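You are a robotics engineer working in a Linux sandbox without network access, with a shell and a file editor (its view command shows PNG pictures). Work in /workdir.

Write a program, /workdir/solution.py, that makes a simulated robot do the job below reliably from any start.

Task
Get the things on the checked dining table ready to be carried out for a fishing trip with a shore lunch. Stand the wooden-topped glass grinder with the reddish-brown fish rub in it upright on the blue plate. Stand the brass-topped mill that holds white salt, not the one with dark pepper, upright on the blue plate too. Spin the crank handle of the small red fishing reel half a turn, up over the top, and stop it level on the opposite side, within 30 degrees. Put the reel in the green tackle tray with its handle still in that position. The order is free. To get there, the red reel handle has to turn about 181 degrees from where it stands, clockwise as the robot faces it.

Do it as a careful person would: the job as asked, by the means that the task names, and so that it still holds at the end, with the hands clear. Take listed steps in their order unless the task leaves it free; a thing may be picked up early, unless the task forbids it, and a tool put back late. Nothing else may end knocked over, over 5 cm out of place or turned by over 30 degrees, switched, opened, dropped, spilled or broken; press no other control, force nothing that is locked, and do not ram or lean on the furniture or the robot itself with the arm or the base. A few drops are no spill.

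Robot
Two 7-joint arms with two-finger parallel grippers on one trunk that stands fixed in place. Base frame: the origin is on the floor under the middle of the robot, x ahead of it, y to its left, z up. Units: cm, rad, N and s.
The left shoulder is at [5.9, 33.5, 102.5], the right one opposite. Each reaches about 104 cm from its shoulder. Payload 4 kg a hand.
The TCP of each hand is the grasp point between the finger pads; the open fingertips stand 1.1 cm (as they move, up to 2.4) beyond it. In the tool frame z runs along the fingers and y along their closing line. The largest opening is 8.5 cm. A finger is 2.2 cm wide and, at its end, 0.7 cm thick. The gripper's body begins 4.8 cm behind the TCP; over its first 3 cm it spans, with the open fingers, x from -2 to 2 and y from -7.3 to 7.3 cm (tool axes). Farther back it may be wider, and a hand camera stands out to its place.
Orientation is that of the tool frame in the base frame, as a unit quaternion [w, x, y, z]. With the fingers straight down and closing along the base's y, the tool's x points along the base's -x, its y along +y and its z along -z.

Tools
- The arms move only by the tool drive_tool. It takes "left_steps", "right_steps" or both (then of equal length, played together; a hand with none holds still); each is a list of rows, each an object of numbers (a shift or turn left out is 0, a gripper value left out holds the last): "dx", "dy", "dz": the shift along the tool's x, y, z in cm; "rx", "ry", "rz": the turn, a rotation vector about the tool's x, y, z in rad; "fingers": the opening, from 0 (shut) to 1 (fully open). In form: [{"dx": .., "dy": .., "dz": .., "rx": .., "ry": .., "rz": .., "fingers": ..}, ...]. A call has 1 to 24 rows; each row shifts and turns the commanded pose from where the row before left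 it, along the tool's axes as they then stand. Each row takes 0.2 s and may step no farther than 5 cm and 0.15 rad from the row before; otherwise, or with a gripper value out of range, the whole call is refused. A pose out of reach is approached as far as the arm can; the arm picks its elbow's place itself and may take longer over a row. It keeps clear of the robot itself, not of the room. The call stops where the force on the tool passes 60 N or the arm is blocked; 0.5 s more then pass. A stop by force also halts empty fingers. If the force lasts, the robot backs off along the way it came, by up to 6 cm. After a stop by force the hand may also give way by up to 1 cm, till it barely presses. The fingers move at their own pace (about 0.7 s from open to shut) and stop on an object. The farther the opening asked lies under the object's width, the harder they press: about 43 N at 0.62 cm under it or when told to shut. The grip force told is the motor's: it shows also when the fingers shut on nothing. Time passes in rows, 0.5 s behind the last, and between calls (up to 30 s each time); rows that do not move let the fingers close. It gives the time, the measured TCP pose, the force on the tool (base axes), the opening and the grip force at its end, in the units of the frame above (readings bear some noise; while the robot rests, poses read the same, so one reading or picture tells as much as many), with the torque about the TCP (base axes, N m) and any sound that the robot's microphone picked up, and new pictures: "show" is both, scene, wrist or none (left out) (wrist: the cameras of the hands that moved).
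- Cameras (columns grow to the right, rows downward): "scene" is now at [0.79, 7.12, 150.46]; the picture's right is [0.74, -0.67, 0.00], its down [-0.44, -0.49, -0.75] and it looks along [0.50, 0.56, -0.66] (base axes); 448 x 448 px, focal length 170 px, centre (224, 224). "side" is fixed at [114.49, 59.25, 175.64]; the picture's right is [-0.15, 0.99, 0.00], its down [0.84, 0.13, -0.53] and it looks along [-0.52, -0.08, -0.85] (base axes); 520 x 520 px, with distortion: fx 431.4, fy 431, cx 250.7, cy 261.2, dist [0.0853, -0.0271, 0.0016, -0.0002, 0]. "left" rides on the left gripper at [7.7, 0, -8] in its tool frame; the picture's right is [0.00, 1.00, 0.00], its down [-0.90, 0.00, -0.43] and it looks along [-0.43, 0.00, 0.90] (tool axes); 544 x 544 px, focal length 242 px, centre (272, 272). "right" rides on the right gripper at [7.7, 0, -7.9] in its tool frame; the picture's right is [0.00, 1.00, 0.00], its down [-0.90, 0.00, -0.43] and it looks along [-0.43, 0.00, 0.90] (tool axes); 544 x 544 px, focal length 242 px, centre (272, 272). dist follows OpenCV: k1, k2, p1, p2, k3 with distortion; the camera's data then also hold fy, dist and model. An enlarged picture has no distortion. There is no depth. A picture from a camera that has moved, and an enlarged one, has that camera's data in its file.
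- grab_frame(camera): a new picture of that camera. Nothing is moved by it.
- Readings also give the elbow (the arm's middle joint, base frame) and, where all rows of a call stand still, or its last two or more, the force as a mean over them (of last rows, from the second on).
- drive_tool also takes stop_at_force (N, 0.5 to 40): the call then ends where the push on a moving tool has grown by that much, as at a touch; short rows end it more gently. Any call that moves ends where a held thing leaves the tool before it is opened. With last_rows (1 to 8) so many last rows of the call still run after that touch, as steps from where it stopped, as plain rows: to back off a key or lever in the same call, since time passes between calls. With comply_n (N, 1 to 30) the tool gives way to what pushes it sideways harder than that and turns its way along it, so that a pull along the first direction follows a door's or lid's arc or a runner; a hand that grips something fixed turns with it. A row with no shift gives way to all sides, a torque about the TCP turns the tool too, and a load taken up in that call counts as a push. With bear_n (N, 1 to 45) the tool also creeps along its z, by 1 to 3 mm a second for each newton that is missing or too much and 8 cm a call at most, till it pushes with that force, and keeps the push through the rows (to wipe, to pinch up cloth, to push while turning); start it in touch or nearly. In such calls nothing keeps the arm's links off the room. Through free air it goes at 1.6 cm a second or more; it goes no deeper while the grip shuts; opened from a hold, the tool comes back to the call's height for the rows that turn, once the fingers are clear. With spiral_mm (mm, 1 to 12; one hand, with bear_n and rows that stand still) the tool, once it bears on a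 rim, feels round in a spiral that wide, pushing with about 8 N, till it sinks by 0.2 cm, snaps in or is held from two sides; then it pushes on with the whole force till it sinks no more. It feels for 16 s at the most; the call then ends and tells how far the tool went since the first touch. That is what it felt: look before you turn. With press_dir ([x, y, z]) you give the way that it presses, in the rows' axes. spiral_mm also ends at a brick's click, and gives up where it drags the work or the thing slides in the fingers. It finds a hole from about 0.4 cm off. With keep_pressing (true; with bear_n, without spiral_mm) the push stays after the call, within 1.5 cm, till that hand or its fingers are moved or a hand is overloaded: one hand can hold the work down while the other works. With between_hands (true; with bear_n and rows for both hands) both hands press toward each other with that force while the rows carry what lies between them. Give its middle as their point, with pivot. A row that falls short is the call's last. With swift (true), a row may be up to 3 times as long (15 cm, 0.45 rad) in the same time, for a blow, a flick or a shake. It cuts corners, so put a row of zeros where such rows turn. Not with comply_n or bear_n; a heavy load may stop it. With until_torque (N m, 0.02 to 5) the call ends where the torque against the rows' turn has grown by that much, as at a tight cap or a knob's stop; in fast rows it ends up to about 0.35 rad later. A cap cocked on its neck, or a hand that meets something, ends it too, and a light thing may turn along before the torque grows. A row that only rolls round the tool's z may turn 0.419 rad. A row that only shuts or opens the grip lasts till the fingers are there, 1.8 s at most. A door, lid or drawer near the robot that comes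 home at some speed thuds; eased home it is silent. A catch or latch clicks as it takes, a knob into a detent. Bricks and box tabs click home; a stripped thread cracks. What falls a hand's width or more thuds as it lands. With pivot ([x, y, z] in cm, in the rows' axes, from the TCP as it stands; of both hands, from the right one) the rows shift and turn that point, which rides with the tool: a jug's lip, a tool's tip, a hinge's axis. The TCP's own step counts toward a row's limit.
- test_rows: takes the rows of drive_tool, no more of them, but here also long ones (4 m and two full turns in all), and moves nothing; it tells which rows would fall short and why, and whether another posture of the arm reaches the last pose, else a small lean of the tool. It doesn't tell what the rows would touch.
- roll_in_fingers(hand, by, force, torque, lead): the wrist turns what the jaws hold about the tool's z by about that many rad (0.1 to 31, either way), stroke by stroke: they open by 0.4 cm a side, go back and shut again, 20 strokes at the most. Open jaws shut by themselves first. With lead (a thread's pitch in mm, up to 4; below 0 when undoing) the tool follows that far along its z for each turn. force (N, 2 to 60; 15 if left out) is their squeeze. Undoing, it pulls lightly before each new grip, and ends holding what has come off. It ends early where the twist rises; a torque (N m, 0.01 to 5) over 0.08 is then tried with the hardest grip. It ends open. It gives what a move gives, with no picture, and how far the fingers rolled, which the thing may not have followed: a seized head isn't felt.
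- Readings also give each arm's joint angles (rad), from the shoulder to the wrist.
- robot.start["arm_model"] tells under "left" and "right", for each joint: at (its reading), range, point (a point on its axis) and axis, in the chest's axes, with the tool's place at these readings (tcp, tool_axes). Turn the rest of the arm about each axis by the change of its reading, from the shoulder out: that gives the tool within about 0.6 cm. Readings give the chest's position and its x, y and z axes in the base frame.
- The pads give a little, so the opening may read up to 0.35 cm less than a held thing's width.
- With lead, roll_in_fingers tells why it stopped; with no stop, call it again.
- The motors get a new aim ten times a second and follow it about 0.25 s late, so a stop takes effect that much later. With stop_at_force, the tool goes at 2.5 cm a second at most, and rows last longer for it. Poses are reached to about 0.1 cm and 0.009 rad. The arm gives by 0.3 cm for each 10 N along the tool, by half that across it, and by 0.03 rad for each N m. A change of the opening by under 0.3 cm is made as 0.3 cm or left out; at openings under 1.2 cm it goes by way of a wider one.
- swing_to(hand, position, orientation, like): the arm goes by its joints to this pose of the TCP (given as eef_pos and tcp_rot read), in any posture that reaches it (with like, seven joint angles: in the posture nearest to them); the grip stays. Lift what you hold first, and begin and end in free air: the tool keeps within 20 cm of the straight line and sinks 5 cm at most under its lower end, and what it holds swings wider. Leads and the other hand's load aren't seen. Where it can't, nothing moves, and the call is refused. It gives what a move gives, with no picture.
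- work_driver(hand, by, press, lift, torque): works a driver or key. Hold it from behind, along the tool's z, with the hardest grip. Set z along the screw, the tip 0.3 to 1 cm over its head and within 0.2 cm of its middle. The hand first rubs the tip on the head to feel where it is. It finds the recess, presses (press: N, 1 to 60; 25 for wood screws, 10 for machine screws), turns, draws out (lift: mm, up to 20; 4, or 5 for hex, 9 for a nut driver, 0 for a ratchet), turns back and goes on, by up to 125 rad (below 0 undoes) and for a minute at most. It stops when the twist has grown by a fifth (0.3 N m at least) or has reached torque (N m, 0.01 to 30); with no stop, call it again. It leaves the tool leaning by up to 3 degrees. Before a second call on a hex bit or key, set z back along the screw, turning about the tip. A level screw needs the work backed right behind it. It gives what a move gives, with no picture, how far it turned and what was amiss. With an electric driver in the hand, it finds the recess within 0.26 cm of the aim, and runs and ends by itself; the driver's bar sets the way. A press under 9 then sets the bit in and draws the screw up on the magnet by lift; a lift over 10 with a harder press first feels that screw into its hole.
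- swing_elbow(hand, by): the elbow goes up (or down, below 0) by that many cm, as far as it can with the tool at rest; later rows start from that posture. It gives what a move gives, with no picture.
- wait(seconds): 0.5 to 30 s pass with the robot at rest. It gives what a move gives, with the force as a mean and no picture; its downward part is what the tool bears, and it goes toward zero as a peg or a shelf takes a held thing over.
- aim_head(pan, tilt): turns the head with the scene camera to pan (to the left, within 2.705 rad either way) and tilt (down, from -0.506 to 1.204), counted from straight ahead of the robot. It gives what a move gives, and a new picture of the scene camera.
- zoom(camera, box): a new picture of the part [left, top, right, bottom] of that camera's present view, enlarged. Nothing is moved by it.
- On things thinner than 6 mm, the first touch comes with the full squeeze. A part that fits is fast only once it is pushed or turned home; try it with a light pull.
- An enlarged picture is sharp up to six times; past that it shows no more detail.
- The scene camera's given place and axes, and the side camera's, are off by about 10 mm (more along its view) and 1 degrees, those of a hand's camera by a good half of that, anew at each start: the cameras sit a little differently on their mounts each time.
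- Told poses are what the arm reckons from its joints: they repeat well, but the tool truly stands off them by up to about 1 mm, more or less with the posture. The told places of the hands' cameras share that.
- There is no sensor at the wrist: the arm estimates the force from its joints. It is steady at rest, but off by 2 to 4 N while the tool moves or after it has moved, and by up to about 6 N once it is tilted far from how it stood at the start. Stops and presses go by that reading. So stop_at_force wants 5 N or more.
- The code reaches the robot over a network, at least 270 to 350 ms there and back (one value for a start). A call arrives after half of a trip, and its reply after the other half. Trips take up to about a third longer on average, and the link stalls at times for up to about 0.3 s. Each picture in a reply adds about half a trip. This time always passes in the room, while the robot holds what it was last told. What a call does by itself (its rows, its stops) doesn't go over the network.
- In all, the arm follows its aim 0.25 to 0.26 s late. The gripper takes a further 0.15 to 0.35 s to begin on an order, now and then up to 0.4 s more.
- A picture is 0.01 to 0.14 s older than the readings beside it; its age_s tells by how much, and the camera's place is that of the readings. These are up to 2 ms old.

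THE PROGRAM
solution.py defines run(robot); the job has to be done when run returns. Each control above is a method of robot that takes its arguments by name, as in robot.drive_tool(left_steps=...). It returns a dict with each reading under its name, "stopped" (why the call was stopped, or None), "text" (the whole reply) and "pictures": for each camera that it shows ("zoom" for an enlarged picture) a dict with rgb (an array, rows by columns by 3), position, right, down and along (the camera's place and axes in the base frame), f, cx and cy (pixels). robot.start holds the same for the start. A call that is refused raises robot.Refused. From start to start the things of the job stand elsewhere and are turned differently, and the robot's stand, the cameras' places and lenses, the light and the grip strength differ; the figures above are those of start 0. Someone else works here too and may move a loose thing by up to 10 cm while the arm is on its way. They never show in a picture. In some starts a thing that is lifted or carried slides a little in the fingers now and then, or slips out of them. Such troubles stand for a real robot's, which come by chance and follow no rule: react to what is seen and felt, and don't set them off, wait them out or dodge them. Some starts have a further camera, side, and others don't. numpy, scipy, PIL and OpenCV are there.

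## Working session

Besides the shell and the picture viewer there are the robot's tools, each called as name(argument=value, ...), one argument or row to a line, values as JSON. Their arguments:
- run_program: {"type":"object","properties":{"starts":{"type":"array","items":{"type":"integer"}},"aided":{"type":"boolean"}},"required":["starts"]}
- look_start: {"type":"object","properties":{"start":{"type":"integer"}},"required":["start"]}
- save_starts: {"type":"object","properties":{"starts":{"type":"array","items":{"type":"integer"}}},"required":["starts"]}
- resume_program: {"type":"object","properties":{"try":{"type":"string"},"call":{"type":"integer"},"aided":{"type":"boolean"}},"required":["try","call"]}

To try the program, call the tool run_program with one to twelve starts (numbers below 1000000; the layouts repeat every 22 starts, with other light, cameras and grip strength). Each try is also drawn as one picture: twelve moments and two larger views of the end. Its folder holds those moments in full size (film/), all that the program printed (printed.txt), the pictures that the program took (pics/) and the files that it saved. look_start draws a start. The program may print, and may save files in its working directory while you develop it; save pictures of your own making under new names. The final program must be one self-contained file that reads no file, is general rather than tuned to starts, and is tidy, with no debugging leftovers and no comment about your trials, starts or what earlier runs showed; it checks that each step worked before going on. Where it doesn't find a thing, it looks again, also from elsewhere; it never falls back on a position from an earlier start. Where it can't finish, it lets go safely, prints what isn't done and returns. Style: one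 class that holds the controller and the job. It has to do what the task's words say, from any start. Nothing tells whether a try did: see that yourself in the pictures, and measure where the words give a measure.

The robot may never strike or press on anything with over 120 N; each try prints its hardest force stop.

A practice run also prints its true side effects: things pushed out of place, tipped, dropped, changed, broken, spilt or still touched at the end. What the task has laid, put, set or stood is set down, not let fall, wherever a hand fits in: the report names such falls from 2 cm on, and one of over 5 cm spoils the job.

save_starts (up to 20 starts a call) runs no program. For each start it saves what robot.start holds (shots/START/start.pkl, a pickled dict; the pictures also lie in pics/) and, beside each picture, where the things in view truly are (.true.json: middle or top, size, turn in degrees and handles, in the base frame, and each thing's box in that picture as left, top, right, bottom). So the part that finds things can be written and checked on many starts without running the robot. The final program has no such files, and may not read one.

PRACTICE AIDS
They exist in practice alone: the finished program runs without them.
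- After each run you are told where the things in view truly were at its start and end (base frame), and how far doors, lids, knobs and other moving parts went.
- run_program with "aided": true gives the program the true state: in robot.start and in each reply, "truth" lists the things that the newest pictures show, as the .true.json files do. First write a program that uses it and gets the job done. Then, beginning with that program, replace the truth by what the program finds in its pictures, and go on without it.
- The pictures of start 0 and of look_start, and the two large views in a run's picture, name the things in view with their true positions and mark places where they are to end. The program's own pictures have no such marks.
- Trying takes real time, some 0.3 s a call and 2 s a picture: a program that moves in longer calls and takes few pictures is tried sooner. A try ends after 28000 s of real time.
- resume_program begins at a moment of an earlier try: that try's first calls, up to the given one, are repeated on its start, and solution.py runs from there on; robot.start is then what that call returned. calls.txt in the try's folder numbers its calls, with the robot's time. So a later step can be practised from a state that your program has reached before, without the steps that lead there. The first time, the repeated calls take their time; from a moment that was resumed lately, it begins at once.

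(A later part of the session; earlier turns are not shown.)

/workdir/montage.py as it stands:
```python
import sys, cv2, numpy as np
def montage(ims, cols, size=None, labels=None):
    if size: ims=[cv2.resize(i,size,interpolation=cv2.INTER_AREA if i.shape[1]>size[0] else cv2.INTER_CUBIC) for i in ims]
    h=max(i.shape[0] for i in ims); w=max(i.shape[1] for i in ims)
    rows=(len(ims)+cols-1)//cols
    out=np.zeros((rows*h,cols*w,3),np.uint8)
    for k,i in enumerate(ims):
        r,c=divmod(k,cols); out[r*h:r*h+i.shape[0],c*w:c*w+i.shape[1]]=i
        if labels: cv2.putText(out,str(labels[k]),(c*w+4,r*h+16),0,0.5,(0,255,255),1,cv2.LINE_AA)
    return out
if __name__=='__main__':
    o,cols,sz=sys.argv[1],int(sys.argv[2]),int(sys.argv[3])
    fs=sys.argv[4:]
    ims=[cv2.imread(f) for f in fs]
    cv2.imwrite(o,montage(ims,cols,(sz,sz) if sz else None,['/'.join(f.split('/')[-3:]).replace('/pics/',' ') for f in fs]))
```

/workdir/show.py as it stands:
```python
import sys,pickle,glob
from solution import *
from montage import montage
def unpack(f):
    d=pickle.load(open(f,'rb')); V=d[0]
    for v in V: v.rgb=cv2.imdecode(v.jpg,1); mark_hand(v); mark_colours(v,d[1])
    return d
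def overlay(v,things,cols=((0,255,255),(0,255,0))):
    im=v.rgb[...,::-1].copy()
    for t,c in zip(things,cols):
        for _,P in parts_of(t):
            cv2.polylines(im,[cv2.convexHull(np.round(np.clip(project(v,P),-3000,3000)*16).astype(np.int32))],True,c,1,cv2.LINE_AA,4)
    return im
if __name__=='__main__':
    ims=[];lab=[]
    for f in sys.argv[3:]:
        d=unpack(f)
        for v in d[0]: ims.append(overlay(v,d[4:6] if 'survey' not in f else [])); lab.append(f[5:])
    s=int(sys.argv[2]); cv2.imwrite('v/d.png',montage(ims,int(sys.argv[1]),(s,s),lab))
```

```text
truly, at the start (base frame, cm): spice grinder middle [76.5, 13.7, 81.8], turned -80.0 degrees; enamel plate middle [75.4, 50.5, 77.1], turned 95.0 degrees; brass salt mill middle [98.8, 36.9, 82.7], turned -8.0 degrees; red reel handle middle [64.0, -14.5, 80.0], turned to 88.9 degrees (shut 0.0, open 360.0); casting reel middle [59.8, -12.8, 79.3], turned 79.0 degrees; sorting tray middle [94.6, -22.4, 77.5], turned 137.0 degrees
truly, at the end (base frame, cm): spice grinder middle [79.3, 51.1, 82.3], turned -56.0 degrees; enamel plate middle [75.4, 50.5, 77.1], turned 95.0 degrees; brass salt mill middle [72.3, 49.7, 81.2], turned -21.0 degrees; red reel handle middle [95.4, -19.8, 80.3], turned to 277.8 degrees (shut 0.0, open 360.0); casting reel middle [93.5, -23.9, 79.7], turned 144.0 degrees; sorting tray middle [94.6, -22.4, 77.5], turned 137.0 degrees; crankbait lure middle [88.0, -61.0, 77.1], turned -18.0 degrees; crankbait lure middle [87.9, -67.8, 77.1], turned -22.0 degrees
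truly, parts that move: red reel handle turns from 0 (shut) to 360 (open) degrees: 88.9 at the start, 88.9 to 277.8 on the way, 277.8 at the end; fly box lid turns from 0 (shut) to 110 (open) degrees: -0 at the start, -0 to -0 on the way, -0 at the end
.9 [98.8 36.8 81.8] tilt 63 head 0 -> [72.3 49.3 80.5] tilt 63 head 36
#62 110s track mill [99.1 36.8 77.8] q 0.67 ERR [ 0.33 -0.11 -0.25] moved 0.05
#64 115s track mill [99.  36.6 77.8] q 0.63 ERR [ 0.22 -0.26 -0.25] moved 0.19
#66 118s track mill [99.  36.6 77.8] q 0.52 ERR [ 0.18 -0.26 -0.25] moved 0.04
#99 156s down mill stopped in row 10 (l -0.2
#102 161s track mill [72.6 49.5 76.4] q 0.80 ERR [ 0.3  -0.19 -0.06] moved 0.11
#106 172s crank plan right cost 0.8 pitch 0 side -1 [-60.   0.]
#108 176s track reel [ 59.9 -13.   75.9] q 0.77 yaw 79 crank -2 kq 0.55 ERR [ 0.11 -0.2  -0.06] true 88.9 moved 0.15
#112 183s track reel [ 60.  -13.1  75.9] q 0.70 yaw 78 crank 1 kq 0.68 ERR [ 0.22 -0.31 -0.06] true 88.9 moved 0.16
#115 190s knob 1.49 21.2
#116 194s stroke 1.04 [-0.3, 0.3, 2.1]
#121 201s track reel [ 60.  -13.   75.9] q 0.72 yaw 78 crank 52 kq 0.68 ERR [ 0.18 -0.26 -0.06] true 140.4 moved 0.15
#124 207s knob 1.49 20.9
#125 213s stroke 1.12 [-1.0, 0.0, 3.6]
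#130 219s track reel [ 60.  -12.9  75.9] q 0.77 yaw 79 crank 108 kq 0.67 ERR [ 0.18 -0.23 -0.06] true 199.5 moved 0.04
#133 226s knob 1.43 20.5
#134 229s stroke 0.63 [-0.9, 0.5, -0.3]
#139 235s track reel [ 59.8 -13.1  75.9] q 0.72 yaw 78 crank 144 kq 0.69 ERR [ 0.23 -0.28 -0.06] true 239.6 moved 0.21
#142 241s knob 1.49 20.6
#143 245s stroke 0.63 [1.0, -1.5, 0.1]
#148 250s track reel [ 59.9 -13.   75.9] q 0.71 yaw 78 crank 187 kq 0.64 ERR [ 0.31 -0.24 -0.06] true 276.5 moved 0.08
#150 253s plan reel tray right cost 3.8 w 4.6 [ 59.8 -12.7  80.4] tilt 32 head -69 -> [ 93.  -23.8  80.8] tilt 32 head -3
#152 258s track reel [ 59.7 -12.8  75.9] q 0.78 yaw 76 crank 187 kq 0.51 ERR [ 0.12 -0.05 -0.06] true 276.5 moved 0.27
#154 262s track reel [ 59.8 -12.9  75.9] q 0.79 yaw 77 crank 187 kq 0.55 ERR [ 0.16 -0.12 -0.06] true 276.5 moved 0.08
#156 265s track reel [ 59.7 -12.9  75.9] q 0.69 yaw 77 crank 187 kq 0.55 ERR [ 0.12 -0.12 -0.06] true 276.5 moved 0.04
#181 296s down reel stopped in row 11 (r 0.03
#184 300s track reel [ 93.7 -23.8  76.3] q 0.66 yaw 147 crank 187 kq 0.59 ERR [ 0.17  0.12 -0.06] true 277.8 moved 0.30
#207 335s survey clutter 3789
      plate [75.4 50.3 75.9] q 0.53 ERR [-0.01 -0.24 -0.06]
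      tray [ 94.7 -22.3  75.9] q 0.86 yaw 136 ERR [ 0.1   0.11 -0.06]
      mill [72.4 49.6 76.4] q 0.76 ERR [ 0.08 -0.08 -0.06]
      grinder [79.3 50.9 76.4] q 0.79 ERR [ 0.02 -0.16 -0.06]
      reel [ 93.6 -23.9  76.3] q 0.48 yaw 144 crank 192 kq 0.53 ERR [ 0.08 -0.02 -0.06] true 277.8
All is done.

start 13: the program ran to its end; ended at 493 s after 292 calls; force stops 0; side effects: none; picture: runs/015_start13/film.png
truly, at the start (base frame, cm): spice grinder middle [79.4, 15.4, 81.8], turned 99.0 degrees; enamel plate middle [66.0, 36.2, 77.1], turned -53.0 degrees; brass salt mill middle [98.8, 32.0, 82.7], turned -8.0 degrees; red reel handle middle [92.0, -20.5, 80.0], turned to 88.9 degrees (shut 0.0, open 360.0); casting reel middle [91.7, -16.0, 79.3], turned 15.0 degrees; sorting tray middle [69.3, -23.8, 77.5], turned -64.0 degrees
truly, at the end (base frame, cm): spice grinder middle [70.0, 36.5, 82.3], turned 87.0 degrees; enamel plate middle [66.0, 36.2, 77.1], turned -53.0 degrees; brass salt mill middle [63.0, 36.9, 81.2], turned -46.0 degrees; red reel handle middle [69.1, -62.1, 79.9], turned to 84.3 degrees (shut 0.0, open 360.0); casting reel middle [72.5, -59.1, 79.3], turned -38.0 degrees; sorting tray middle [69.3, -23.8, 77.5], turned -64.0 degrees; crankbait lure middle [88.0, -66.0, 77.1], turned -18.0 degrees; crankbait lure middle [87.9, -72.8, 77.1], turned -22.0 degrees
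truly, parts that move: red reel handle turns from 0 (shut) to 360 (open) degrees: 88.9 at the start, 84.3 to 88.9 on the way, 84.3 at the end
track reel [ 65.2 -58.   75.9] q 0.70 yaw -0 crank -4 kq 0.64 ERR [ 0.09  0.1  -0.1 ] true 88.4 moved 0.19
#142 218s crank plan right cost 1.3 pitch 0 side -1 [-66.  -6.]
#144 221s track reel [ 65.2 -58.2  75.9] q 0.77 yaw -1 crank -4 kq 0.52 ERR [ 0.12 -0.05 -0.1 ] true 88.4 moved 0.15
#148 227s track reel [ 65.1 -58.2  75.9] q 0.29 yaw -1 crank 28 kq 0.32 ERR [-7.39  0.95 -0.1 ] true 84.3 moved 0.11
Looking anew, since the reel isn't where it was expected.
#172 264s survey clutter 4248
      plate [66.1 36.1 75.9] q 0.61 ERR [ 0.1  -0.09 -0.1 ]
      tray [ 69.3 -23.7  75.9] q 0.93 yaw 115 ERR [-0.02  0.08 -0.1 ]
      mill [63.2 37.  76.4] q 0.80 ERR [ 0.16  0.06 -0.1 ]
      grinder [70.  36.5 76.4] q 0.80 ERR [-0.04 -0.04 -0.1 ]
#192 300s survey clutter 4115
      plate [66.1 36.2 75.9] q 0.60 ERR [ 0.06 -0.03 -0.1 ]
      tray [ 69.3 -23.7  75.9] q 0.93 yaw 116 ERR [-0.02  0.07 -0.1 ]
      mill [63.2 37.  76.4] q 0.79 ERR [ 0.16  0.11 -0.1 ]
      grinder [70.  36.5 76.4] q 0.78 ERR [ 0.   -0.04 -0.1 ]
#212 337s survey clutter 4190
      plate [66.1 36.2 75.9] q 0.60 ERR [ 0.06 -0.03 -0.1 ]
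      tray [ 69.3 -23.7  75.9] q 0.93 yaw 115 ERR [ 0.01  0.09 -0.1 ]
      mill [63.2 37.  76.4] q 0.78 ERR [ 0.16  0.11 -0.1 ]
      grinder [70.  36.5 76.4] q 0.79 ERR [-0.01 -0.04 -0.1 ]
#232 374s survey clutter 4245
      plate [66.1 36.1 75.9] q 0.60 ERR [ 0.06 -0.06 -0.1 ]
      tray [ 69.3 -23.7  75.9] q 0.93 yaw 116 ERR [-0.02  0.12 -0.1 ]
      mill [63.2 37.  76.4] q 0.78 ERR [ 0.16  0.06 -0.1 ]
      grinder [70.  36.5 76.4] q 0.78 ERR [-0.01 -0.04 -0.1 ]
#252 411s survey clutter 4193
      plate [66.  36.2 75.9] q 0.59 ERR [ 0.02  0.02 -0.1 ]
      tray [ 69.3 -23.6  75.9] q 0.92 yaw 115 ERR [-0.02  0.15 -0.1 ]
      mill [63.2 37.  76.4] q 0.78 ERR [ 0.16  0.07 -0.1 ]
      grinder [70.  36.5 76.4] q 0.78 ERR [-0.01 -0.01 -0.1 ]
#272 450s survey clutter 4181
      plate [66.  36.2 75.9] q 0.59 ERR [ 0.03 -0.01 -0.1 ]
      tray [ 69.3 -23.7  75.9] q 0.93 yaw 115 ERR [-0.02  0.11 -0.1 ]
      mill [63.2 37.  76.4] q 0.78 ERR [ 0.16  0.07 -0.1 ]
      grinder [70.  36.5 76.4] q 0.79 ERR [-0.04 -0.04 -0.1 ]
#292 492s survey clutter 4140
      plate [66.1 36.1 75.9] q 0.60 ERR [ 0.06 -0.06 -0.1 ]
      tray [ 69.3 -23.7  75.9] q 0.93 yaw 115 ERR [-0.01  0.1  -0.1 ]
      mill [63.2 37.  76.4] q 0.78 ERR [ 0.16  0.07 -0.1 ]
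      grinder [70.  36.5 76.4] q 0.78 ERR [-0.01 -0.04 -0.1 ]
Not done: the reel's handle isn't turned; the reel isn't in the tray.

start 14: the program ran to its end; ended at 499 s after 340 calls; force stops 0; side effects: none; picture: runs/015_start14/film.png
truly, at the start (base frame, cm): spice grinder middle [83.1, 12.2, 81.8], turned -86.0 degrees; enamel plate middle [63.9, 6.9, 77.1], turned -178.0 degrees; brass salt mill middle [98.8, 16.3, 82.7], turned -8.0 degrees; red reel handle middle [89.6, -15.7, 80.0], turned to 88.9 degrees (shut 0.0, open 360.0); casting reel middle [85.5, -13.9, 79.3], turned 77.0 degrees; sorting tray middle [72.0, -31.8, 77.5], turned 98.0 degrees
truly, at the end (base frame, cm): spice grinder middle [67.3, 9.3, 82.3], turned -86.0 degrees; enamel plate middle [63.9, 6.9, 77.1], turned -178.0 degrees; brass salt mill middle [61.3, 5.2, 81.2], turned 1.0 degrees; red reel handle middle [74.5, -30.8, 80.3], turned to 277.4 degrees (shut 0.0, open 360.0); casting reel middle [70.1, -32.0, 79.7], turned 95.0 degrees; sorting tray middle [72.0, -31.8, 77.5], turned 98.0 degrees; crankbait lure middle [88.0, -61.0, 77.1], turned -18.0 degrees; crankbait lure middle [87.9, -67.8, 77.1], turned -22.0 degrees
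truly, parts that move: red reel handle turns from 0 (shut) to 360 (open) degrees: 88.9 at the start, 80.2 to 277.9 on the way, 277.4 at the end
 rad; another posture of the arm reaches the last pose)']
  #259 ['right hand would fall short: row 1 (row 1: joint 4 at its end (1 is at the shoulder); short by 1.4 cm and 0.0 rad; another posture of the arm reaches the last pose)']
  #260 ['right hand would fall short: row 1 (row 1: joint 4 at its end (1 is at the shoulder); short by 1.4 cm and 0.0 rad; another posture of the arm reaches the last pose)']
  #261 ['right hand would fall short: row 1 (row 1: joint 4 at its end (1 is at the shoulder); short by 1.4 cm and 0.0 rad; another posture of the arm reaches the last pose)']
  #262 ['right hand would fall short: row 1 (row 1: joint 4 at its end (1 is at the shoulder); short by 1.4 cm and 0.0 rad; another posture of the arm reaches the last pose)']
  #263 ['right hand would fall short: row 1 (row 1: joint 4 at its end (1 is at the shoulder); short by 1.4 cm and 0.0 rad; another posture of the arm reaches the last pose)']
#263 352s plan reel None None
  #265 ['right hand out of reach, approached as far as the arm can: row 1 (row 1: joint 4 at its end (1 is at the shoulder); short by 2.4 cm and 0.0 rad)']
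#286 408s survey clutter 4528
      plate [63.9  6.9 76. ] q 0.48 ERR [0.03 0.01 0.02]
      tray [ 72.1 -31.7  76. ] q 0.92 yaw 98 ERR [0.06 0.08 0.02]
      mill [61.3  5.2 76.5] q 0.82 ERR [0.04 0.05 0.02]
      grinder [67.3  9.1 76.5] q 0.79 ERR [-0.02 -0.21  0.02]
      reel [ 65.4 -61.   76. ] q 0.64 yaw 82 crank 195 kq 0.34 ERR [0.11 0.13 0.02] true 277.2
#287 408s plan reel tray right cost 0.6 w 4.6 [ 65.3 -61.   80.5] tilt 9 head -8 -> [ 70.  -32.   80.9] tilt 9 head 6
#289 424s track reel [ 65.4 -61.1  76. ] q 0.77 yaw 83 crank 195 kq 0.66 ERR [0.11 0.01 0.02] true 277.2 moved 0.11
#291 428s track reel [ 65.4 -61.1  76. ] q 0.66 yaw 83 crank 195 kq 0.68 ERR [0.14 0.01 0.02] true 277.2 moved 0.04
#293 431s track reel [ 65.5 -61.1  76. ] q 0.76 yaw 83 crank 195 kq 0.66 ERR [0.22 0.01 0.02] true 277.2 moved 0.08
#314 460s down reel stopped in row 10 (r 0.01
#317 463s track reel [ 70.2 -31.9  76.4] q 0.71 yaw 96 crank 195 kq 0.73 ERR [0.06 0.08 0.02] true 277.4 moved 0.11
#340 498s survey clutter 4507
      plate [64.   6.7 76. ] q 0.51 ERR [ 0.08 -0.24  0.02]
      tray [ 72.1 -31.7  76. ] q 0.88 yaw 98 ERR [0.06 0.08 0.02]
      mill [61.4  5.2 76.5] q 0.81 ERR [0.05 0.02 0.02]
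      grinder [67.2  9.1 76.5] q 0.79 ERR [-0.06 -0.22  0.02]
      reel [ 70.2 -32.   76.4] q 0.56 yaw 96 crank 186 kq 0.74 ERR [0.09 0.   0.02] true 277.4
All is done.
```

```bash
cd /workdir; grep -v "^      \(tray\|mill\|grinder\)" runs/015_start6/printed.txt | cut -c1-190 | sed -n 18,75p
```

```text
#58 104s plan mill plate left cost 3.6 w 6.9 [98.6 26.6 81.9] tilt 63 head 10 -> [69.8 40.4 80.5] tilt 63 head -26
#60 110s track mill [98.9 26.8 77.9] q 0.70 ERR [ 0.11 -0.   -0.11] moved 0.11
#62 114s track mill [98.9 26.8 77.9] q 0.65 ERR [ 0.07 -0.   -0.11] moved 0.04
#64 117s track mill [98.8 26.8 77.9] q 0.55 ERR [-0.04 -0.   -0.11] moved 0.11
#99 158s down mill stopped in row 10 (l -0.12
#102 162s track mill [70.2 40.5 76.5] q 0.75 ERR [0.17 0.17 0.01] moved 0.27
#106 175s crank plan right cost 2.1 pitch 0 side -1 [-66. -18.]
#108 180s track reel [67.9  2.  76. ] q 0.78 yaw 42 crank -6 kq 0.63 ERR [ 0.09 -0.13  0.01] true 88.9 moved 0.22
#112 186s track reel [67.8  1.8 76. ] q 0.72 yaw 42 crank 1 kq 0.72 ERR [ 0.02 -0.28  0.01] true 88.9 moved 0.17
#115 191s knob 1.44 19.3
#116 195s stroke 0.78 [-0.1, -0.9, -1.9]
#121 201s track reel [68.  2. 76.] q 0.76 yaw 41 crank 42 kq 0.70 ERR [ 0.11 -0.26  0.01] true 129.2 moved 0.29
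#124 207s knob 1.48 17.5
#125 210s stroke 0.8 [-0.9, -0.7, 0.6]
#130 216s track reel [68.3  2.2 76. ] q 0.74 yaw 42 crank 79 kq 0.61 ERR [ 0.07 -0.17  0.01] true 166.9 moved 0.32
#133 223s knob 1.48 17.2
#134 226s stroke 0.88 [-0.9, -1.7, 0.4]
#139 233s track reel [68.3  2.2 76. ] q 0.69 yaw 42 crank 128 kq 0.66 ERR [ 0.17 -0.17  0.01] true 220.4 moved 0.00
#142 238s knob 1.48 18.7
#143 242s stroke 0.91 [-1.0, -1.9, 0.5]
#148 248s track reel [68.4  2.2 76. ] q 0.73 yaw 41 crank 181 kq 0.63 ERR [ 0.12 -0.27  0.01] true 274.6 moved 0.15
#150 251s plan reel tray right cost 3.2 w 4.6 [68.1  2.2 80.5] tilt 27 head 1 -> [ 87.4 -36.6  80.9] tilt 27 head 20
#152 256s track reel [68.3  2.4 76. ] q 0.77 yaw 41 crank 181 kq 0.62 ERR [ 0.04 -0.12  0.01] true 274.6 moved 0.17
#154 260s track reel [68.3  2.4 76. ] q 0.82 yaw 42 crank 181 kq 0.68 ERR [ 0.04 -0.12  0.01] true 274.6 moved 0.00
#156 263s track reel [68.3  2.3 76. ] q 0.68 yaw 42 crank 181 kq 0.68 ERR [ 0.04 -0.16  0.01] true 274.6 moved 0.04
  #162 stopped: stopped in row 9 (right hand): the held thing left the tool; the commanded pose is now the measured one
Looking anew, since the right hand didn't get there (stopped in row 9 (right hand): the held thing left the tool; the commanded pose is now the measured one).
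#186 315s survey clutter 4390
      reel [71.3  1.  76. ] q 0.46 yaw 12 crank -62 kq 0.42 ERR [0.11 0.01 0.81] true 295.1
#186 315s crank plan None
#187 315s plan reel None left cost 1.7 w 4.6 [71.1  1.1 80.5] tilt 17 head -21 -> [64.9  5.2 80.5] tilt 17 head -53
#189 334s track reel [71.2  1.  76. ] q 0.51 yaw 12 crank -62 kq 0.60 ERR [-0.04  0.01  0.81] true 295.1 moved 0.15
#191 338s track reel [71.2  0.9 76. ] q 0.46 yaw 12 crank -62 kq 0.46 ERR [ 0.03 -0.14  0.81] true 295.1 moved 0.17
#193 341s track reel [71.3  0.7 76. ] q 0.57 yaw 12 crank -62 kq 0.39 ERR [ 0.04 -0.29  0.81] true 295.1 moved 0.19
Looking anew, since the fingers didn't close on the reel.
#218 384s survey clutter 3305
      plate [73.  40.6 76. ] q 0.61 ERR [-0.05 -0.03  0.01]
      reel [72.2  1.1 76. ] q 0.45 yaw 9 crank -67 kq 0.42 ERR [0.15 0.08 0.81] true 291.9
#218 384s crank plan None
#219 384s plan reel None left cost 1.8 w 4.6 [72.   1.  80.5] tilt 21 head 9 -> [64.7  8.1 80.5] tilt 21 head -20
#221 403s track reel [72.   0.8 76. ] q 0.46 yaw 8 crank -67 kq 0.54 ERR [-0.07 -0.18  0.81] true 291.9 moved 0.35
#223 407s track reel [72.   0.7 76. ] q 0.59 yaw 9 crank -67 kq 0.47 ERR [-0.07 -0.33  0.81] true 291.9 moved 0.15
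#225 410s track reel [72.3  0.5 76. ] q 0.57 yaw 9 crank -67 kq 0.36 ERR [-0.08 -0.52  0.81] true 291.9 moved 0.35
Looking anew, since the fingers didn't close on the reel.
#250 453s survey clutter 3253
      plate [73.  40.5 76. ] q 0.62 ERR [-0.08 -0.07  0.01]
      reel [73.1  1.1 76. ] q 0.50 yaw 10 crank -73 kq 0.41 ERR [0.12 0.11 0.41] true 287.6
#250 453s crank plan None
#251 453s plan reel None left cost 1.9 w 4.6 [72.9  1.1 80.5] tilt 21 head 10 -> [64.7  8.1 80.5] tilt 21 head -20
#253 471s track reel [72.9  0.9 76. ] q 0.55 yaw 10 crank -73 kq 0.55 ERR [-0.07 -0.11  0.41] true 287.6 moved 0.29
#255 475s track reel [73.   0.7 76. ] q 0.65 yaw 10 crank -73 kq 0.45 ERR [-0.03 -0.26  0.41] true 287.6 moved 0.15
#257 478s track reel [73.   0.7 76. ] q 0.57 yaw 11 crank -73 kq 0.47 ERR [-0.03 -0.3   0.41] true 287.6 moved 0.04
Looking anew, since the fingers didn't close on the reel.
#282 523s survey clutter 3302
      plate [73.  40.5 76. ] q 0.61 ERR [-0.08 -0.07  0.01]
      reel [74.   1.3 76. ] q 0.49 yaw 11 crank -73 kq 0.38 ERR [0.24 0.1  0.41] true 284.3
#282 523s crank plan None
#283 523s plan reel None right cost 7.9 w 4.6 [74.   1.1 80.5] tilt 18 head 79 -> [ 64.9 -15.8  80.5] tilt 18 head -72
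```

View /workdir/runs/015_start6/film.png

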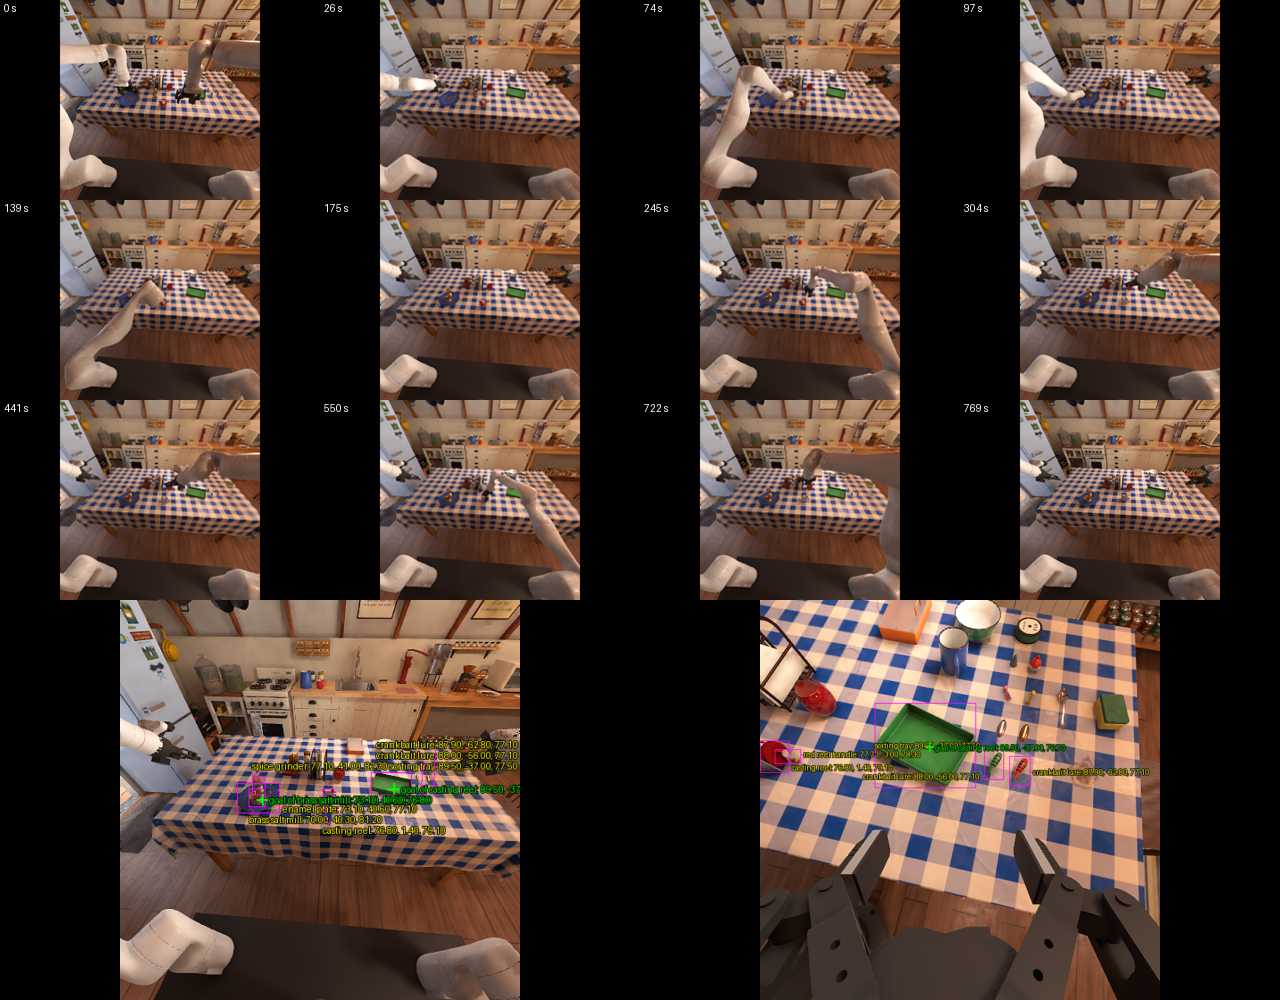

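```bash
cd /workdir; ls runs/015_start6/*.pkl | tr '\n' ' ' | sed 's/runs\/015_start6\///g' | cut -c1-1500; echo; python show.py 3 420 runs/015_start6/156_track_reel.pkl runs/015_start6/16[01]_load_reel.pkl runs/015_start6/189_track_reel.pkl runs/015_start6/193_track_reel.pkl runs/015_start6/349_track_reel.pkl runs/015_start6/353_track_reel.pkl; sed -n 155,170p runs/015_start6/calls.txt | cut -c1-200
```

```text
024_survey.pkl 027_track_grinder.pkl 029_track_grinder.pkl 031_track_grinder.pkl 035_load_grinder.pkl 038_load_grinder.pkl 040_load_grinder.pkl 042_load_grinder.pkl 044_load_grinder.pkl 046_load_grinder.pkl 048_load_grinder.pkl 050_load_grinder.pkl 052_load_grinder.pkl 057_track_grinder.pkl 060_track_mill.pkl 062_track_mill.pkl 064_track_mill.pkl 068_load_mill.pkl 071_load_mill.pkl 073_load_mill.pkl 075_load_mill.pkl 077_load_mill.pkl 079_load_mill.pkl 081_load_mill.pkl 083_load_mill.pkl 085_load_mill.pkl 087_load_mill.pkl 089_load_mill.pkl 091_load_mill.pkl 093_load_mill.pkl 095_load_mill.pkl 097_load_mill.pkl 102_track_mill.pkl 108_track_reel.pkl 112_track_reel.pkl 121_track_reel.pkl 130_track_reel.pkl 139_track_reel.pkl 148_track_reel.pkl 152_track_reel.pkl 154_track_reel.pkl 156_track_reel.pkl 160_load_reel.pkl 186_survey.pkl 189_track_reel.pkl 191_track_reel.pkl 193_track_reel.pkl 218_survey.pkl 221_track_reel.pkl 223_track_reel.pkl 225_track_reel.pkl 250_survey.pkl 253_track_reel.pkl 255_track_reel.pkl 257_track_reel.pkl 282_survey.pkl 285_track_reel.pkl 287_track_reel.pkl 289_track_reel.pkl 314_survey.pkl 317_track_reel.pkl 319_track_reel.pkl 321_track_reel.pkl 346_survey.pkl 349_track_reel.pkl 351_track_reel.pkl 353_track_reel.pkl 378_survey.pkl 381_track_reel.pkl 383_track_reel.pkl 385_track_reel.pkl 

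155 263.2 s drive_tool
156 263.5 s grab_frame
157 266.0 s drive_tool
158 266.3 s grab_frame
159 267.9 s drive_tool
160 268.3 s grab_frame
161 269.2 s test_rows
162 271.8 s drive_tool
163 273.6 s drive_tool
164 275.8 s drive_tool
165 277.9 s drive_tool
166 284.8 s swing_to
167 288.6 s drive_tool
168 289.1 s grab_frame
169 290.8 s drive_tool
170 291.2 s grab_frame
```

View /workdir/v/d.png

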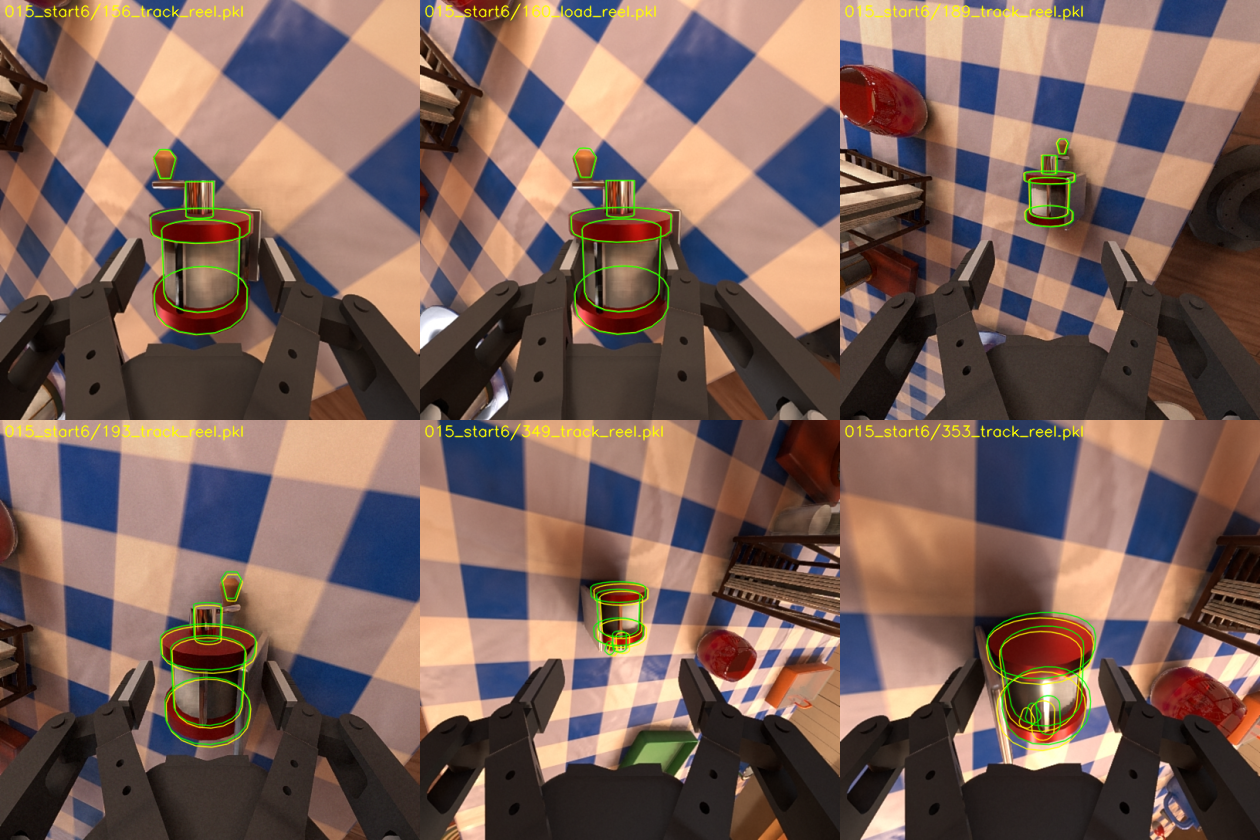

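```bash
cd /workdir; for s in 7 14 9; do echo == $s; grep -v "^      \(tray\|mill\|grinder\|plate\)\|track mill\|track grinder\|fall short" runs/015_start$s/printed.txt | cut -c1-150 | awk 'NR>6' | head -42; done; grep -h "load \(mill\|grinder\)" runs/015_start*/printed.txt | cut -c1-150 | head -20
```

```text
== 7
#103 182s crank plan right cost 0.0 pitch 15 side 1 [-30.  30.]
#105 186s track reel [ 68.5 -33.9  75.9] q 0.80 yaw -104 crank -2 kq 0.62 ERR [ 0.02 -0.06 -0.05] true 88.9 moved 0.17
#109 192s track reel [ 68.5 -33.8  75.9] q 0.82 yaw -103 crank -0 kq 0.65 ERR [ 0.02  0.01 -0.05] true 88.9 moved 0.08
#112 198s knob 1.44 21.6
#113 202s stroke 1.05 [0.6, 3.1, 1.5]
#118 208s track reel [ 68.5 -33.8  75.9] q 0.82 yaw -103 crank 55 kq 0.70 ERR [ 0.08  0.11 -0.05] true 144.1 moved 0.04
#121 214s knob 1.44 21.6
#122 219s stroke 1.09 [-0.2, 4.6, 2.6]
#127 226s track reel [ 68.3 -34.   75.9] q 0.80 yaw -104 crank 113 kq 0.68 ERR [ 0.03  0.02 -0.05] true 202.4 moved 0.24
#130 232s knob 1.44 21.5
#131 238s stroke 1.17 [2.4, 2.5, 2.3]
#136 244s track reel [ 68.3 -34.1  75.9] q 0.79 yaw -105 crank 181 kq 0.67 ERR [ 0.03 -0.09 -0.05] true 270.1 moved 0.11
#138 247s plan reel tray right cost 0.6 w 4.6 [ 68.3 -34.2  80.5] tilt 7 head 75 -> [ 67.2 -59.2  80.9] tilt 7 head 12
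#140 251s track reel [ 68.4 -34.   75.9] q 0.66 yaw -105 crank 181 kq 0.60 ERR [ 0.07 -0.01 -0.05] true 270.1 moved 0.08
#142 255s track reel [ 68.4 -34.1  75.9] q 0.83 yaw -105 crank 181 kq 0.58 ERR [ 0.14 -0.09 -0.05] true 270.1 moved 0.11
#144 259s track reel [ 68.4 -34.1  75.9] q 0.86 yaw -106 crank 181 kq 0.31 ERR [ 0.14 -0.09 -0.05] true 270.1 moved 0.00
  #150 stopped: stopped in row 5 (right hand): the held thing left the tool; the commanded pose is now the measured one
Looking anew, since the right hand didn't get there (stopped in row 5 (right hand): the held thing left the tool; the commanded pose is now the measur
#174 308s survey clutter 4119
      reel [ 70.8 -34.6  75.9] q 0.69 yaw -103 crank 219 kq 0.61 ERR [ 0.11  0.09 -0.05] true 309.8
#175 308s crank plan right cost 0.4 pitch 0 side 1 [-30.  30.]
#177 324s track reel [ 70.7 -34.8  75.9] q 0.81 yaw -104 crank 219 kq 0.61 ERR [-0.04 -0.13 -0.05] true 309.8 moved 0.27
#181 330s track reel [ 70.7 -34.7  75.9] q 0.82 yaw -104 crank 217 kq 0.48 ERR [ 0.04  0.02 -0.05] true 309.8 moved 0.17
#184 339s knob 1.48 21.4
#185 342s stroke -0.65 [0.1, 1.8, -2.9]
#190 349s track reel [ 70.7 -34.6  75.9] q 0.86 yaw -104 crank 178 kq 0.46 ERR [ 0.04  0.06 -0.05] true 274.0 moved 0.04
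#192 351s plan reel tray right cost 0.7 w 4.6 [ 70.6 -34.7  80.5] tilt 11 head 24 -> [ 67.3 -59.1  80.9] tilt 11 head -40
#194 356s track reel [ 70.8 -34.6  75.9] q 0.65 yaw -103 crank 178 kq 0.59 ERR [ 0.11  0.06 -0.05] true 274.0 moved 0.08
#196 360s track reel [ 70.8 -34.6  75.9] q 0.65 yaw -103 crank 178 kq 0.52 ERR [ 0.08  0.06 -0.05] true 274.0 moved 0.04
#198 363s track reel [ 70.8 -34.6  75.9] q 0.82 yaw -103 crank 178 kq 0.41 ERR [ 0.11  0.06 -0.05] true 274.0 moved 0.04
#209 376s load reel [ 68.6 -50.4  80.1] q 0.46 yaw -145 crank 178 kq 0.51 ERR [ 0.14 -0.27 -0.05] true 274.8 gap 4.56 shift [0.11 0.   0.02] turn [-0.
#211 378s load reel [ 68.2 -53.6  80.2] q 0.40 yaw -153 crank 178 kq 0.56 ERR [-0.02 -0.13 -0.14] true 274.8 gap 4.56 shift [0.   0.   0.04] turn [ 0.
#213 380s load reel [ 67.8 -57.1  80.2] q 0.41 yaw -162 crank 178 kq 0.58 ERR [ 0.05 -0.21  0.01] true 274.9 gap 4.56 shift [ 0.13 -0.01 -0.08] turn [
#215 382s load reel [ 67.5 -59.4  80.3] q 0.40 yaw -168 crank 178 kq 0.53 ERR [ 0.   -0.3   0.05] true 274.9 gap 4.56 shift [ 0.18 -0.01 -0.02] turn [
#217 388s down reel stopped in row 10 (r -0.01
#220 392s track reel [ 67.5 -59.1  76.3] q 0.61 yaw -167 crank 178 kq 0.54 ERR [ 0.01 -0.03 -0.05] true 275.0 moved 0.08
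#243 433s survey clutter 4123
      reel [ 67.6 -59.   76.3] q 0.62 yaw -167 crank 178 kq 0.51 ERR [ 0.1   0.09 -0.05] true 275.0
All is done.
== 14
#103 175s crank plan None
#107 189s plan reel None right cost 5.3 w 4.6 [ 85.3 -14.1  80.4] tilt 32 head 44 -> [ 64.7 -63.8  80.4] tilt 32 head -33
#109 193s track reel [ 85.6 -14.   76. ] q 0.78 yaw 77 crank -2 kq 0.71 ERR [ 0.09 -0.09  0.02] true 88.9 moved 0.15
#111 197s track reel [ 85.6 -14.   76. ] q 0.79 yaw 77 crank -2 kq 0.71 ERR [ 0.09 -0.09  0.02] true 88.9 moved 0.00
#113 200s track reel [ 85.6 -14.   76. ] q 0.71 yaw 77 crank -2 kq 0.69 ERR [ 0.12 -0.09  0.02] true 88.9 moved 0.04
#148 242s down reel stopped in row 8 (ri 0.24
#151 246s track reel [ 65.1 -60.9  76. ] q 0.78 yaw 78 crank -2 kq 0.61 ERR [ 0.11 -0.13  0.02] true 81.7 moved 0.14
#152 246s crank plan right cost 3.7 pitch 0 side -1 [12. 48.]
#154 251s track reel [ 65.4 -60.6  76. ] q 0.78 yaw 79 crank -2 kq 0.53 ERR [0.41 0.17 0.02] true 81.7 moved 0.42
#158 256s track reel [ 65.4 -60.8  76. ] q 0.73 yaw 79 crank -4 kq 0.62 ERR [ 0.37 -0.01  0.02] true 81.7 moved 0.19
#161 262s knob 1.49 25.2
#162 265s stroke 0.64 [0.6, 0.2, -2.0]
#167 272s track reel [ 65.3 -60.9  76. ] q 0.73 yaw 79 crank 29 kq 0.70 ERR [0.3  0.01 0.02] true 116.0 moved 0.11
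#170 278s knob 1.43 27.0
#171 282s stroke 0.53 [-0.9, 0.2, 2.4]
#176 289s track reel [ 65.3 -60.8  76. ] q 0.70 yaw 79 crank 58 kq 0.69 ERR [ 0.24 -0.05  0.02] true 144.7 moved 0.05
#179 295s knob 1.49 26.3
#180 298s stroke 0.53 [1.5, -0.1, 3.0]
#185 304s track reel [ 65.4 -60.8  76. ] q 0.74 yaw 79 crank 88 kq 0.67 ERR [ 0.25 -0.05  0.02] true 174.5 moved 0.11
#188 310s knob 1.43 25.0
#189 313s stroke 0.54 [0.1, -1.7, -1.1]
#194 319s track reel [ 65.6 -60.8  76. ] q 0.78 yaw 81 crank 115 kq 0.65 ERR [0.3  0.05 0.02] true 204.7 moved 0.15
#197 325s knob 1.43 25.3
#198 328s stroke 0.57 [-1.6, -1.8, -0.4]
#203 334s track reel [ 65.7 -60.9  76. ] q 0.76 yaw 83 crank 144 kq 0.70 ERR [0.38 0.07 0.02] true 239.0 moved 0.11
#206 340s knob 1.49 27.1
#207 343s stroke 0.63 [0.1, -0.4, -0.2]
#212 349s track reel [ 65.7 -61.   76. ] q 0.71 yaw 83 crank 182 kq 0.65 ERR [0.41 0.1  0.02] true 277.2 moved 0.08
#238 352s plan reel tray None
#263 352s plan reel None None
  #265 ['right hand out of reach, approached as far as the arm can: row 1 (row 1: joint 4 at its end (1 is at the shoulder); short by 2.4 cm and 0.0 r
#286 408s survey clutter 4528
      reel [ 65.4 -61.   76. ] q 0.64 yaw 82 crank 195 kq 0.34 ERR [0.11 0.13 0.02] true 277.2
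#287 408s plan reel tray right cost 0.6 w 4.6 [ 65.3 -61.   80.5] tilt 9 head -8 -> [ 70.  -32.   80.9] tilt 9 head 6
#289 424s track reel [ 65.4 -61.1  76. ] q 0.77 yaw 83 crank 195 kq 0.66 ERR [0.11 0.01 0.02] true 277.2 moved 0.11
#291 428s track reel [ 65.4 -61.1  76. ] q 0.66 yaw 83 crank 195 kq 0.68 ERR [0.14 0.01 0.02] true 277.2 moved 0.04
#293 431s track reel [ 65.5 -61.1  76. ] q 0.76 yaw 83 crank 195 kq 0.66 ERR [0.22 0.01 0.02] true 277.2 moved 0.08
#314 460s down reel stopped in row 10 (r 0.01
#317 463s track reel [ 70.2 -31.9  76.4] q 0.71 yaw 96 crank 195 kq 0.73 ERR [0.06 0.08 0.02] true 277.4 moved 0.11
#340 498s survey clutter 4507
      reel [ 70.2 -32.   76.4] q 0.56 yaw 96 crank 186 kq 0.74 ERR [0.09 0.   0.02] true 277.4
All is done.
== 9
#72 120s down grinder stopped in row 10 (l 0.01
#76 124s plan mill plate left cost 3.2 w 6.9 [91.8 31.1 81.8] tilt 57 head 20 -> [66.6 48.1 80.5] tilt 57 head 44
#113 171s down mill stopped in row 10 (l -0.04
#116 175s crank plan None
#120 187s plan reel None right cost 3.6 w 4.6 [ 85.1 -16.5  80.4] tilt 27 head -9 -> [64.8 -1.3 80.4] tilt 27 head 60
#122 192s track reel [ 85.4 -16.5  76. ] q 0.78 yaw 131 crank -4 kq 0.54 ERR [-0.    0.06 -0.02] true 88.9 moved 0.00
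#124 196s track reel [ 85.4 -16.5  76. ] q 0.73 yaw 131 crank -4 kq 0.65 ERR [-0.04  0.06 -0.02] true 88.9 moved 0.04
#126 199s track reel [ 85.4 -16.5  76. ] q 0.67 yaw 132 crank -4 kq 0.47 ERR [-0.04  0.14 -0.02] true 88.9 moved 0.07
#155 235s down reel stopped in row 7 (ri 0.51
#158 238s track reel [ 65. -58.  76.] q 0.81 yaw 141 crank -4 kq 0.32 ERR [-0.1   0.1  -0.02] true 65.8 moved 0.00
#159 238s crank plan right cost 1.3 pitch 0 side -1 [ 6. 66.]
#161 244s track reel [ 65.  -57.6  76. ] q 0.73 yaw 143 crank -4 kq -0.02 ERR [-0.1   0.55 -0.02] true 65.8 moved 0.45
#165 250s track reel [ 65.2 -57.9  76. ] q 0.70 yaw 142 crank -14 kq 0.48 ERR [ 0.09  0.18 -0.02] true 65.8 moved 0.42
#168 256s knob 1.48 18.7
#169 261s stroke 0.85 [0.9, -0.4, 0.6]
#174 269s track reel [ 65.  -58.1  76. ] q 0.70 yaw 141 crank 25 kq 0.67 ERR [ 0.14  0.13 -0.02] true 109.5 moved 0.21
#177 274s knob 1.44 18.7
#178 278s stroke 0.9 [1.3, 1.3, 3.2]
#183 284s track reel [ 65.  -58.1  76. ] q 0.70 yaw 141 crank 70 kq 0.64 ERR [ 0.04  0.13 -0.02] true 154.5 moved 0.00
#186 290s knob 1.48 18.6
#187 293s stroke 0.96 [1.3, 1.4, 4.3]
#192 300s track reel [ 65.  -58.3  76. ] q 0.69 yaw 146 crank 110 kq 0.65 ERR [ 0.06  0.14 -0.02] true 203.4 moved 0.20
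#195 306s knob 1.44 19.8
#196 309s stroke 0.61 [0.7, 0.6, 0.5]
#201 315s track reel [ 65.  -58.2  76. ] q 0.74 yaw 148 crank 143 kq 0.69 ERR [-0.    0.18 -0.02] true 237.6 moved 0.05
#204 320s knob 1.48 18.9
#205 324s stroke 0.64 [2.1, 0.3, 1.2]
#210 330s track reel [ 65.  -58.3  76. ] q 0.68 yaw 146 crank 181 kq 0.63 ERR [-0.    0.14 -0.02] true 273.5 moved 0.04
#212 332s plan reel tray right cost 2.0 w 4.6 [ 64.9 -58.4  80.5] tilt 17 head 56 -> [ 82.  -34.6  80.9] tilt 17 head -18
#214 336s track reel [ 65.  -58.4  76. ] q 0.77 yaw 146 crank 181 kq 0.69 ERR [ 0.04  0.03 -0.02] true 273.5 moved 0.12
#216 339s track reel [ 64.9 -58.4  76. ] q 0.78 yaw 145 crank 181 kq 0.70 ERR [-0.08 -0.01 -0.02] true 273.5 moved 0.12
#218 343s track reel [ 65.  -58.4  76. ] q 0.71 yaw 146 crank 181 kq 0.65 ERR [-0.04  0.03 -0.02] true 273.5 moved 0.05
  #224 stopped: stopped in row 5 (right hand): the held thing left the tool; the commanded pose is now the measured one
Looking anew, since the right hand didn't get there (stopped in row 5 (right hand): the held thing left the tool; the commanded pose is now the measur
#248 389s survey clutter 5161
#268 425s survey clutter 4882
#288 465s survey clutter 4966
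#308 503s survey clutter 4978
#328 541s survey clutter 4943
#348 580s survey clutter 4989
#368 620s survey clutter 5154
Not done: the grinder isn't on the plate; the salt mill isn't on the plate; the reel's handle isn't turned; the reel isn't in the tray.
#35 76s load grinder [80.8  4.2 76. ] q 0.76 ERR [ 0.02 -0.22  0.04] gap 4.68 shift [-1.21 -0.01  0.77] turn [0. 0. 0.]
#38 80s load grinder [78.6 18.1 78.8] q 0.73 ERR [ 0.14 -0.01 -0.1 ] gap 4.64 shift [-0.5   0.    0.32] turn [0. 0. 0.]
#40 82s load grinder [77.9 26.2 78.8] q 0.73 ERR [ 0.03  0.01 -0.08] gap 4.64 shift [-0.39 -0.    0.26] turn [0. 0. 0.]
#42 85s load grinder [77.8 29.6 78.8] q 0.75 ERR [ 0.12  0.09 -0.07] gap 4.64 shift [-0.39  0.    0.25] turn [0. 0. 0.]
#44 87s load grinder [77.7 31.9 78.8] q 0.74 ERR [ 0.15  0.1  -0.15] gap 4.64 shift [-0.45  0.    0.29] turn [0. 0. 0.]
#46 89s load grinder [77.6 34.1 78.8] q 0.74 ERR [ 0.12  0.02 -0.07] gap 4.64 shift [-0.39 -0.    0.26] turn [0. 0. 0.]
#48 91s load grinder [77.4 36.4 78.9] q 0.77 ERR [ 0.14  0.04 -0.  ] gap 4.64 shift [-0.37  0.    0.24] turn [0. 0. 0.]
#50 93s load grinder [77.2 38.8 78.8] q 0.77 ERR [ 0.05  0.05 -0.11] gap 4.64 shift [-0.5   0.    0.33] turn [0. 0. 0.]
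#52 95s load grinder [77.1 41.1 78.7] q 0.77 ERR [ 0.09  0.09 -0.12] gap 4.64 shift [-0.45  0.    0.29] turn [0. 0. 0.]
#38 76s load grinder [71.8 20.8 75.9] q 0.78 ERR [ 0.05  0.06 -0.08] gap 4.64 shift [-2.88  0.02  1.87] turn [0. 0. 0.]
```

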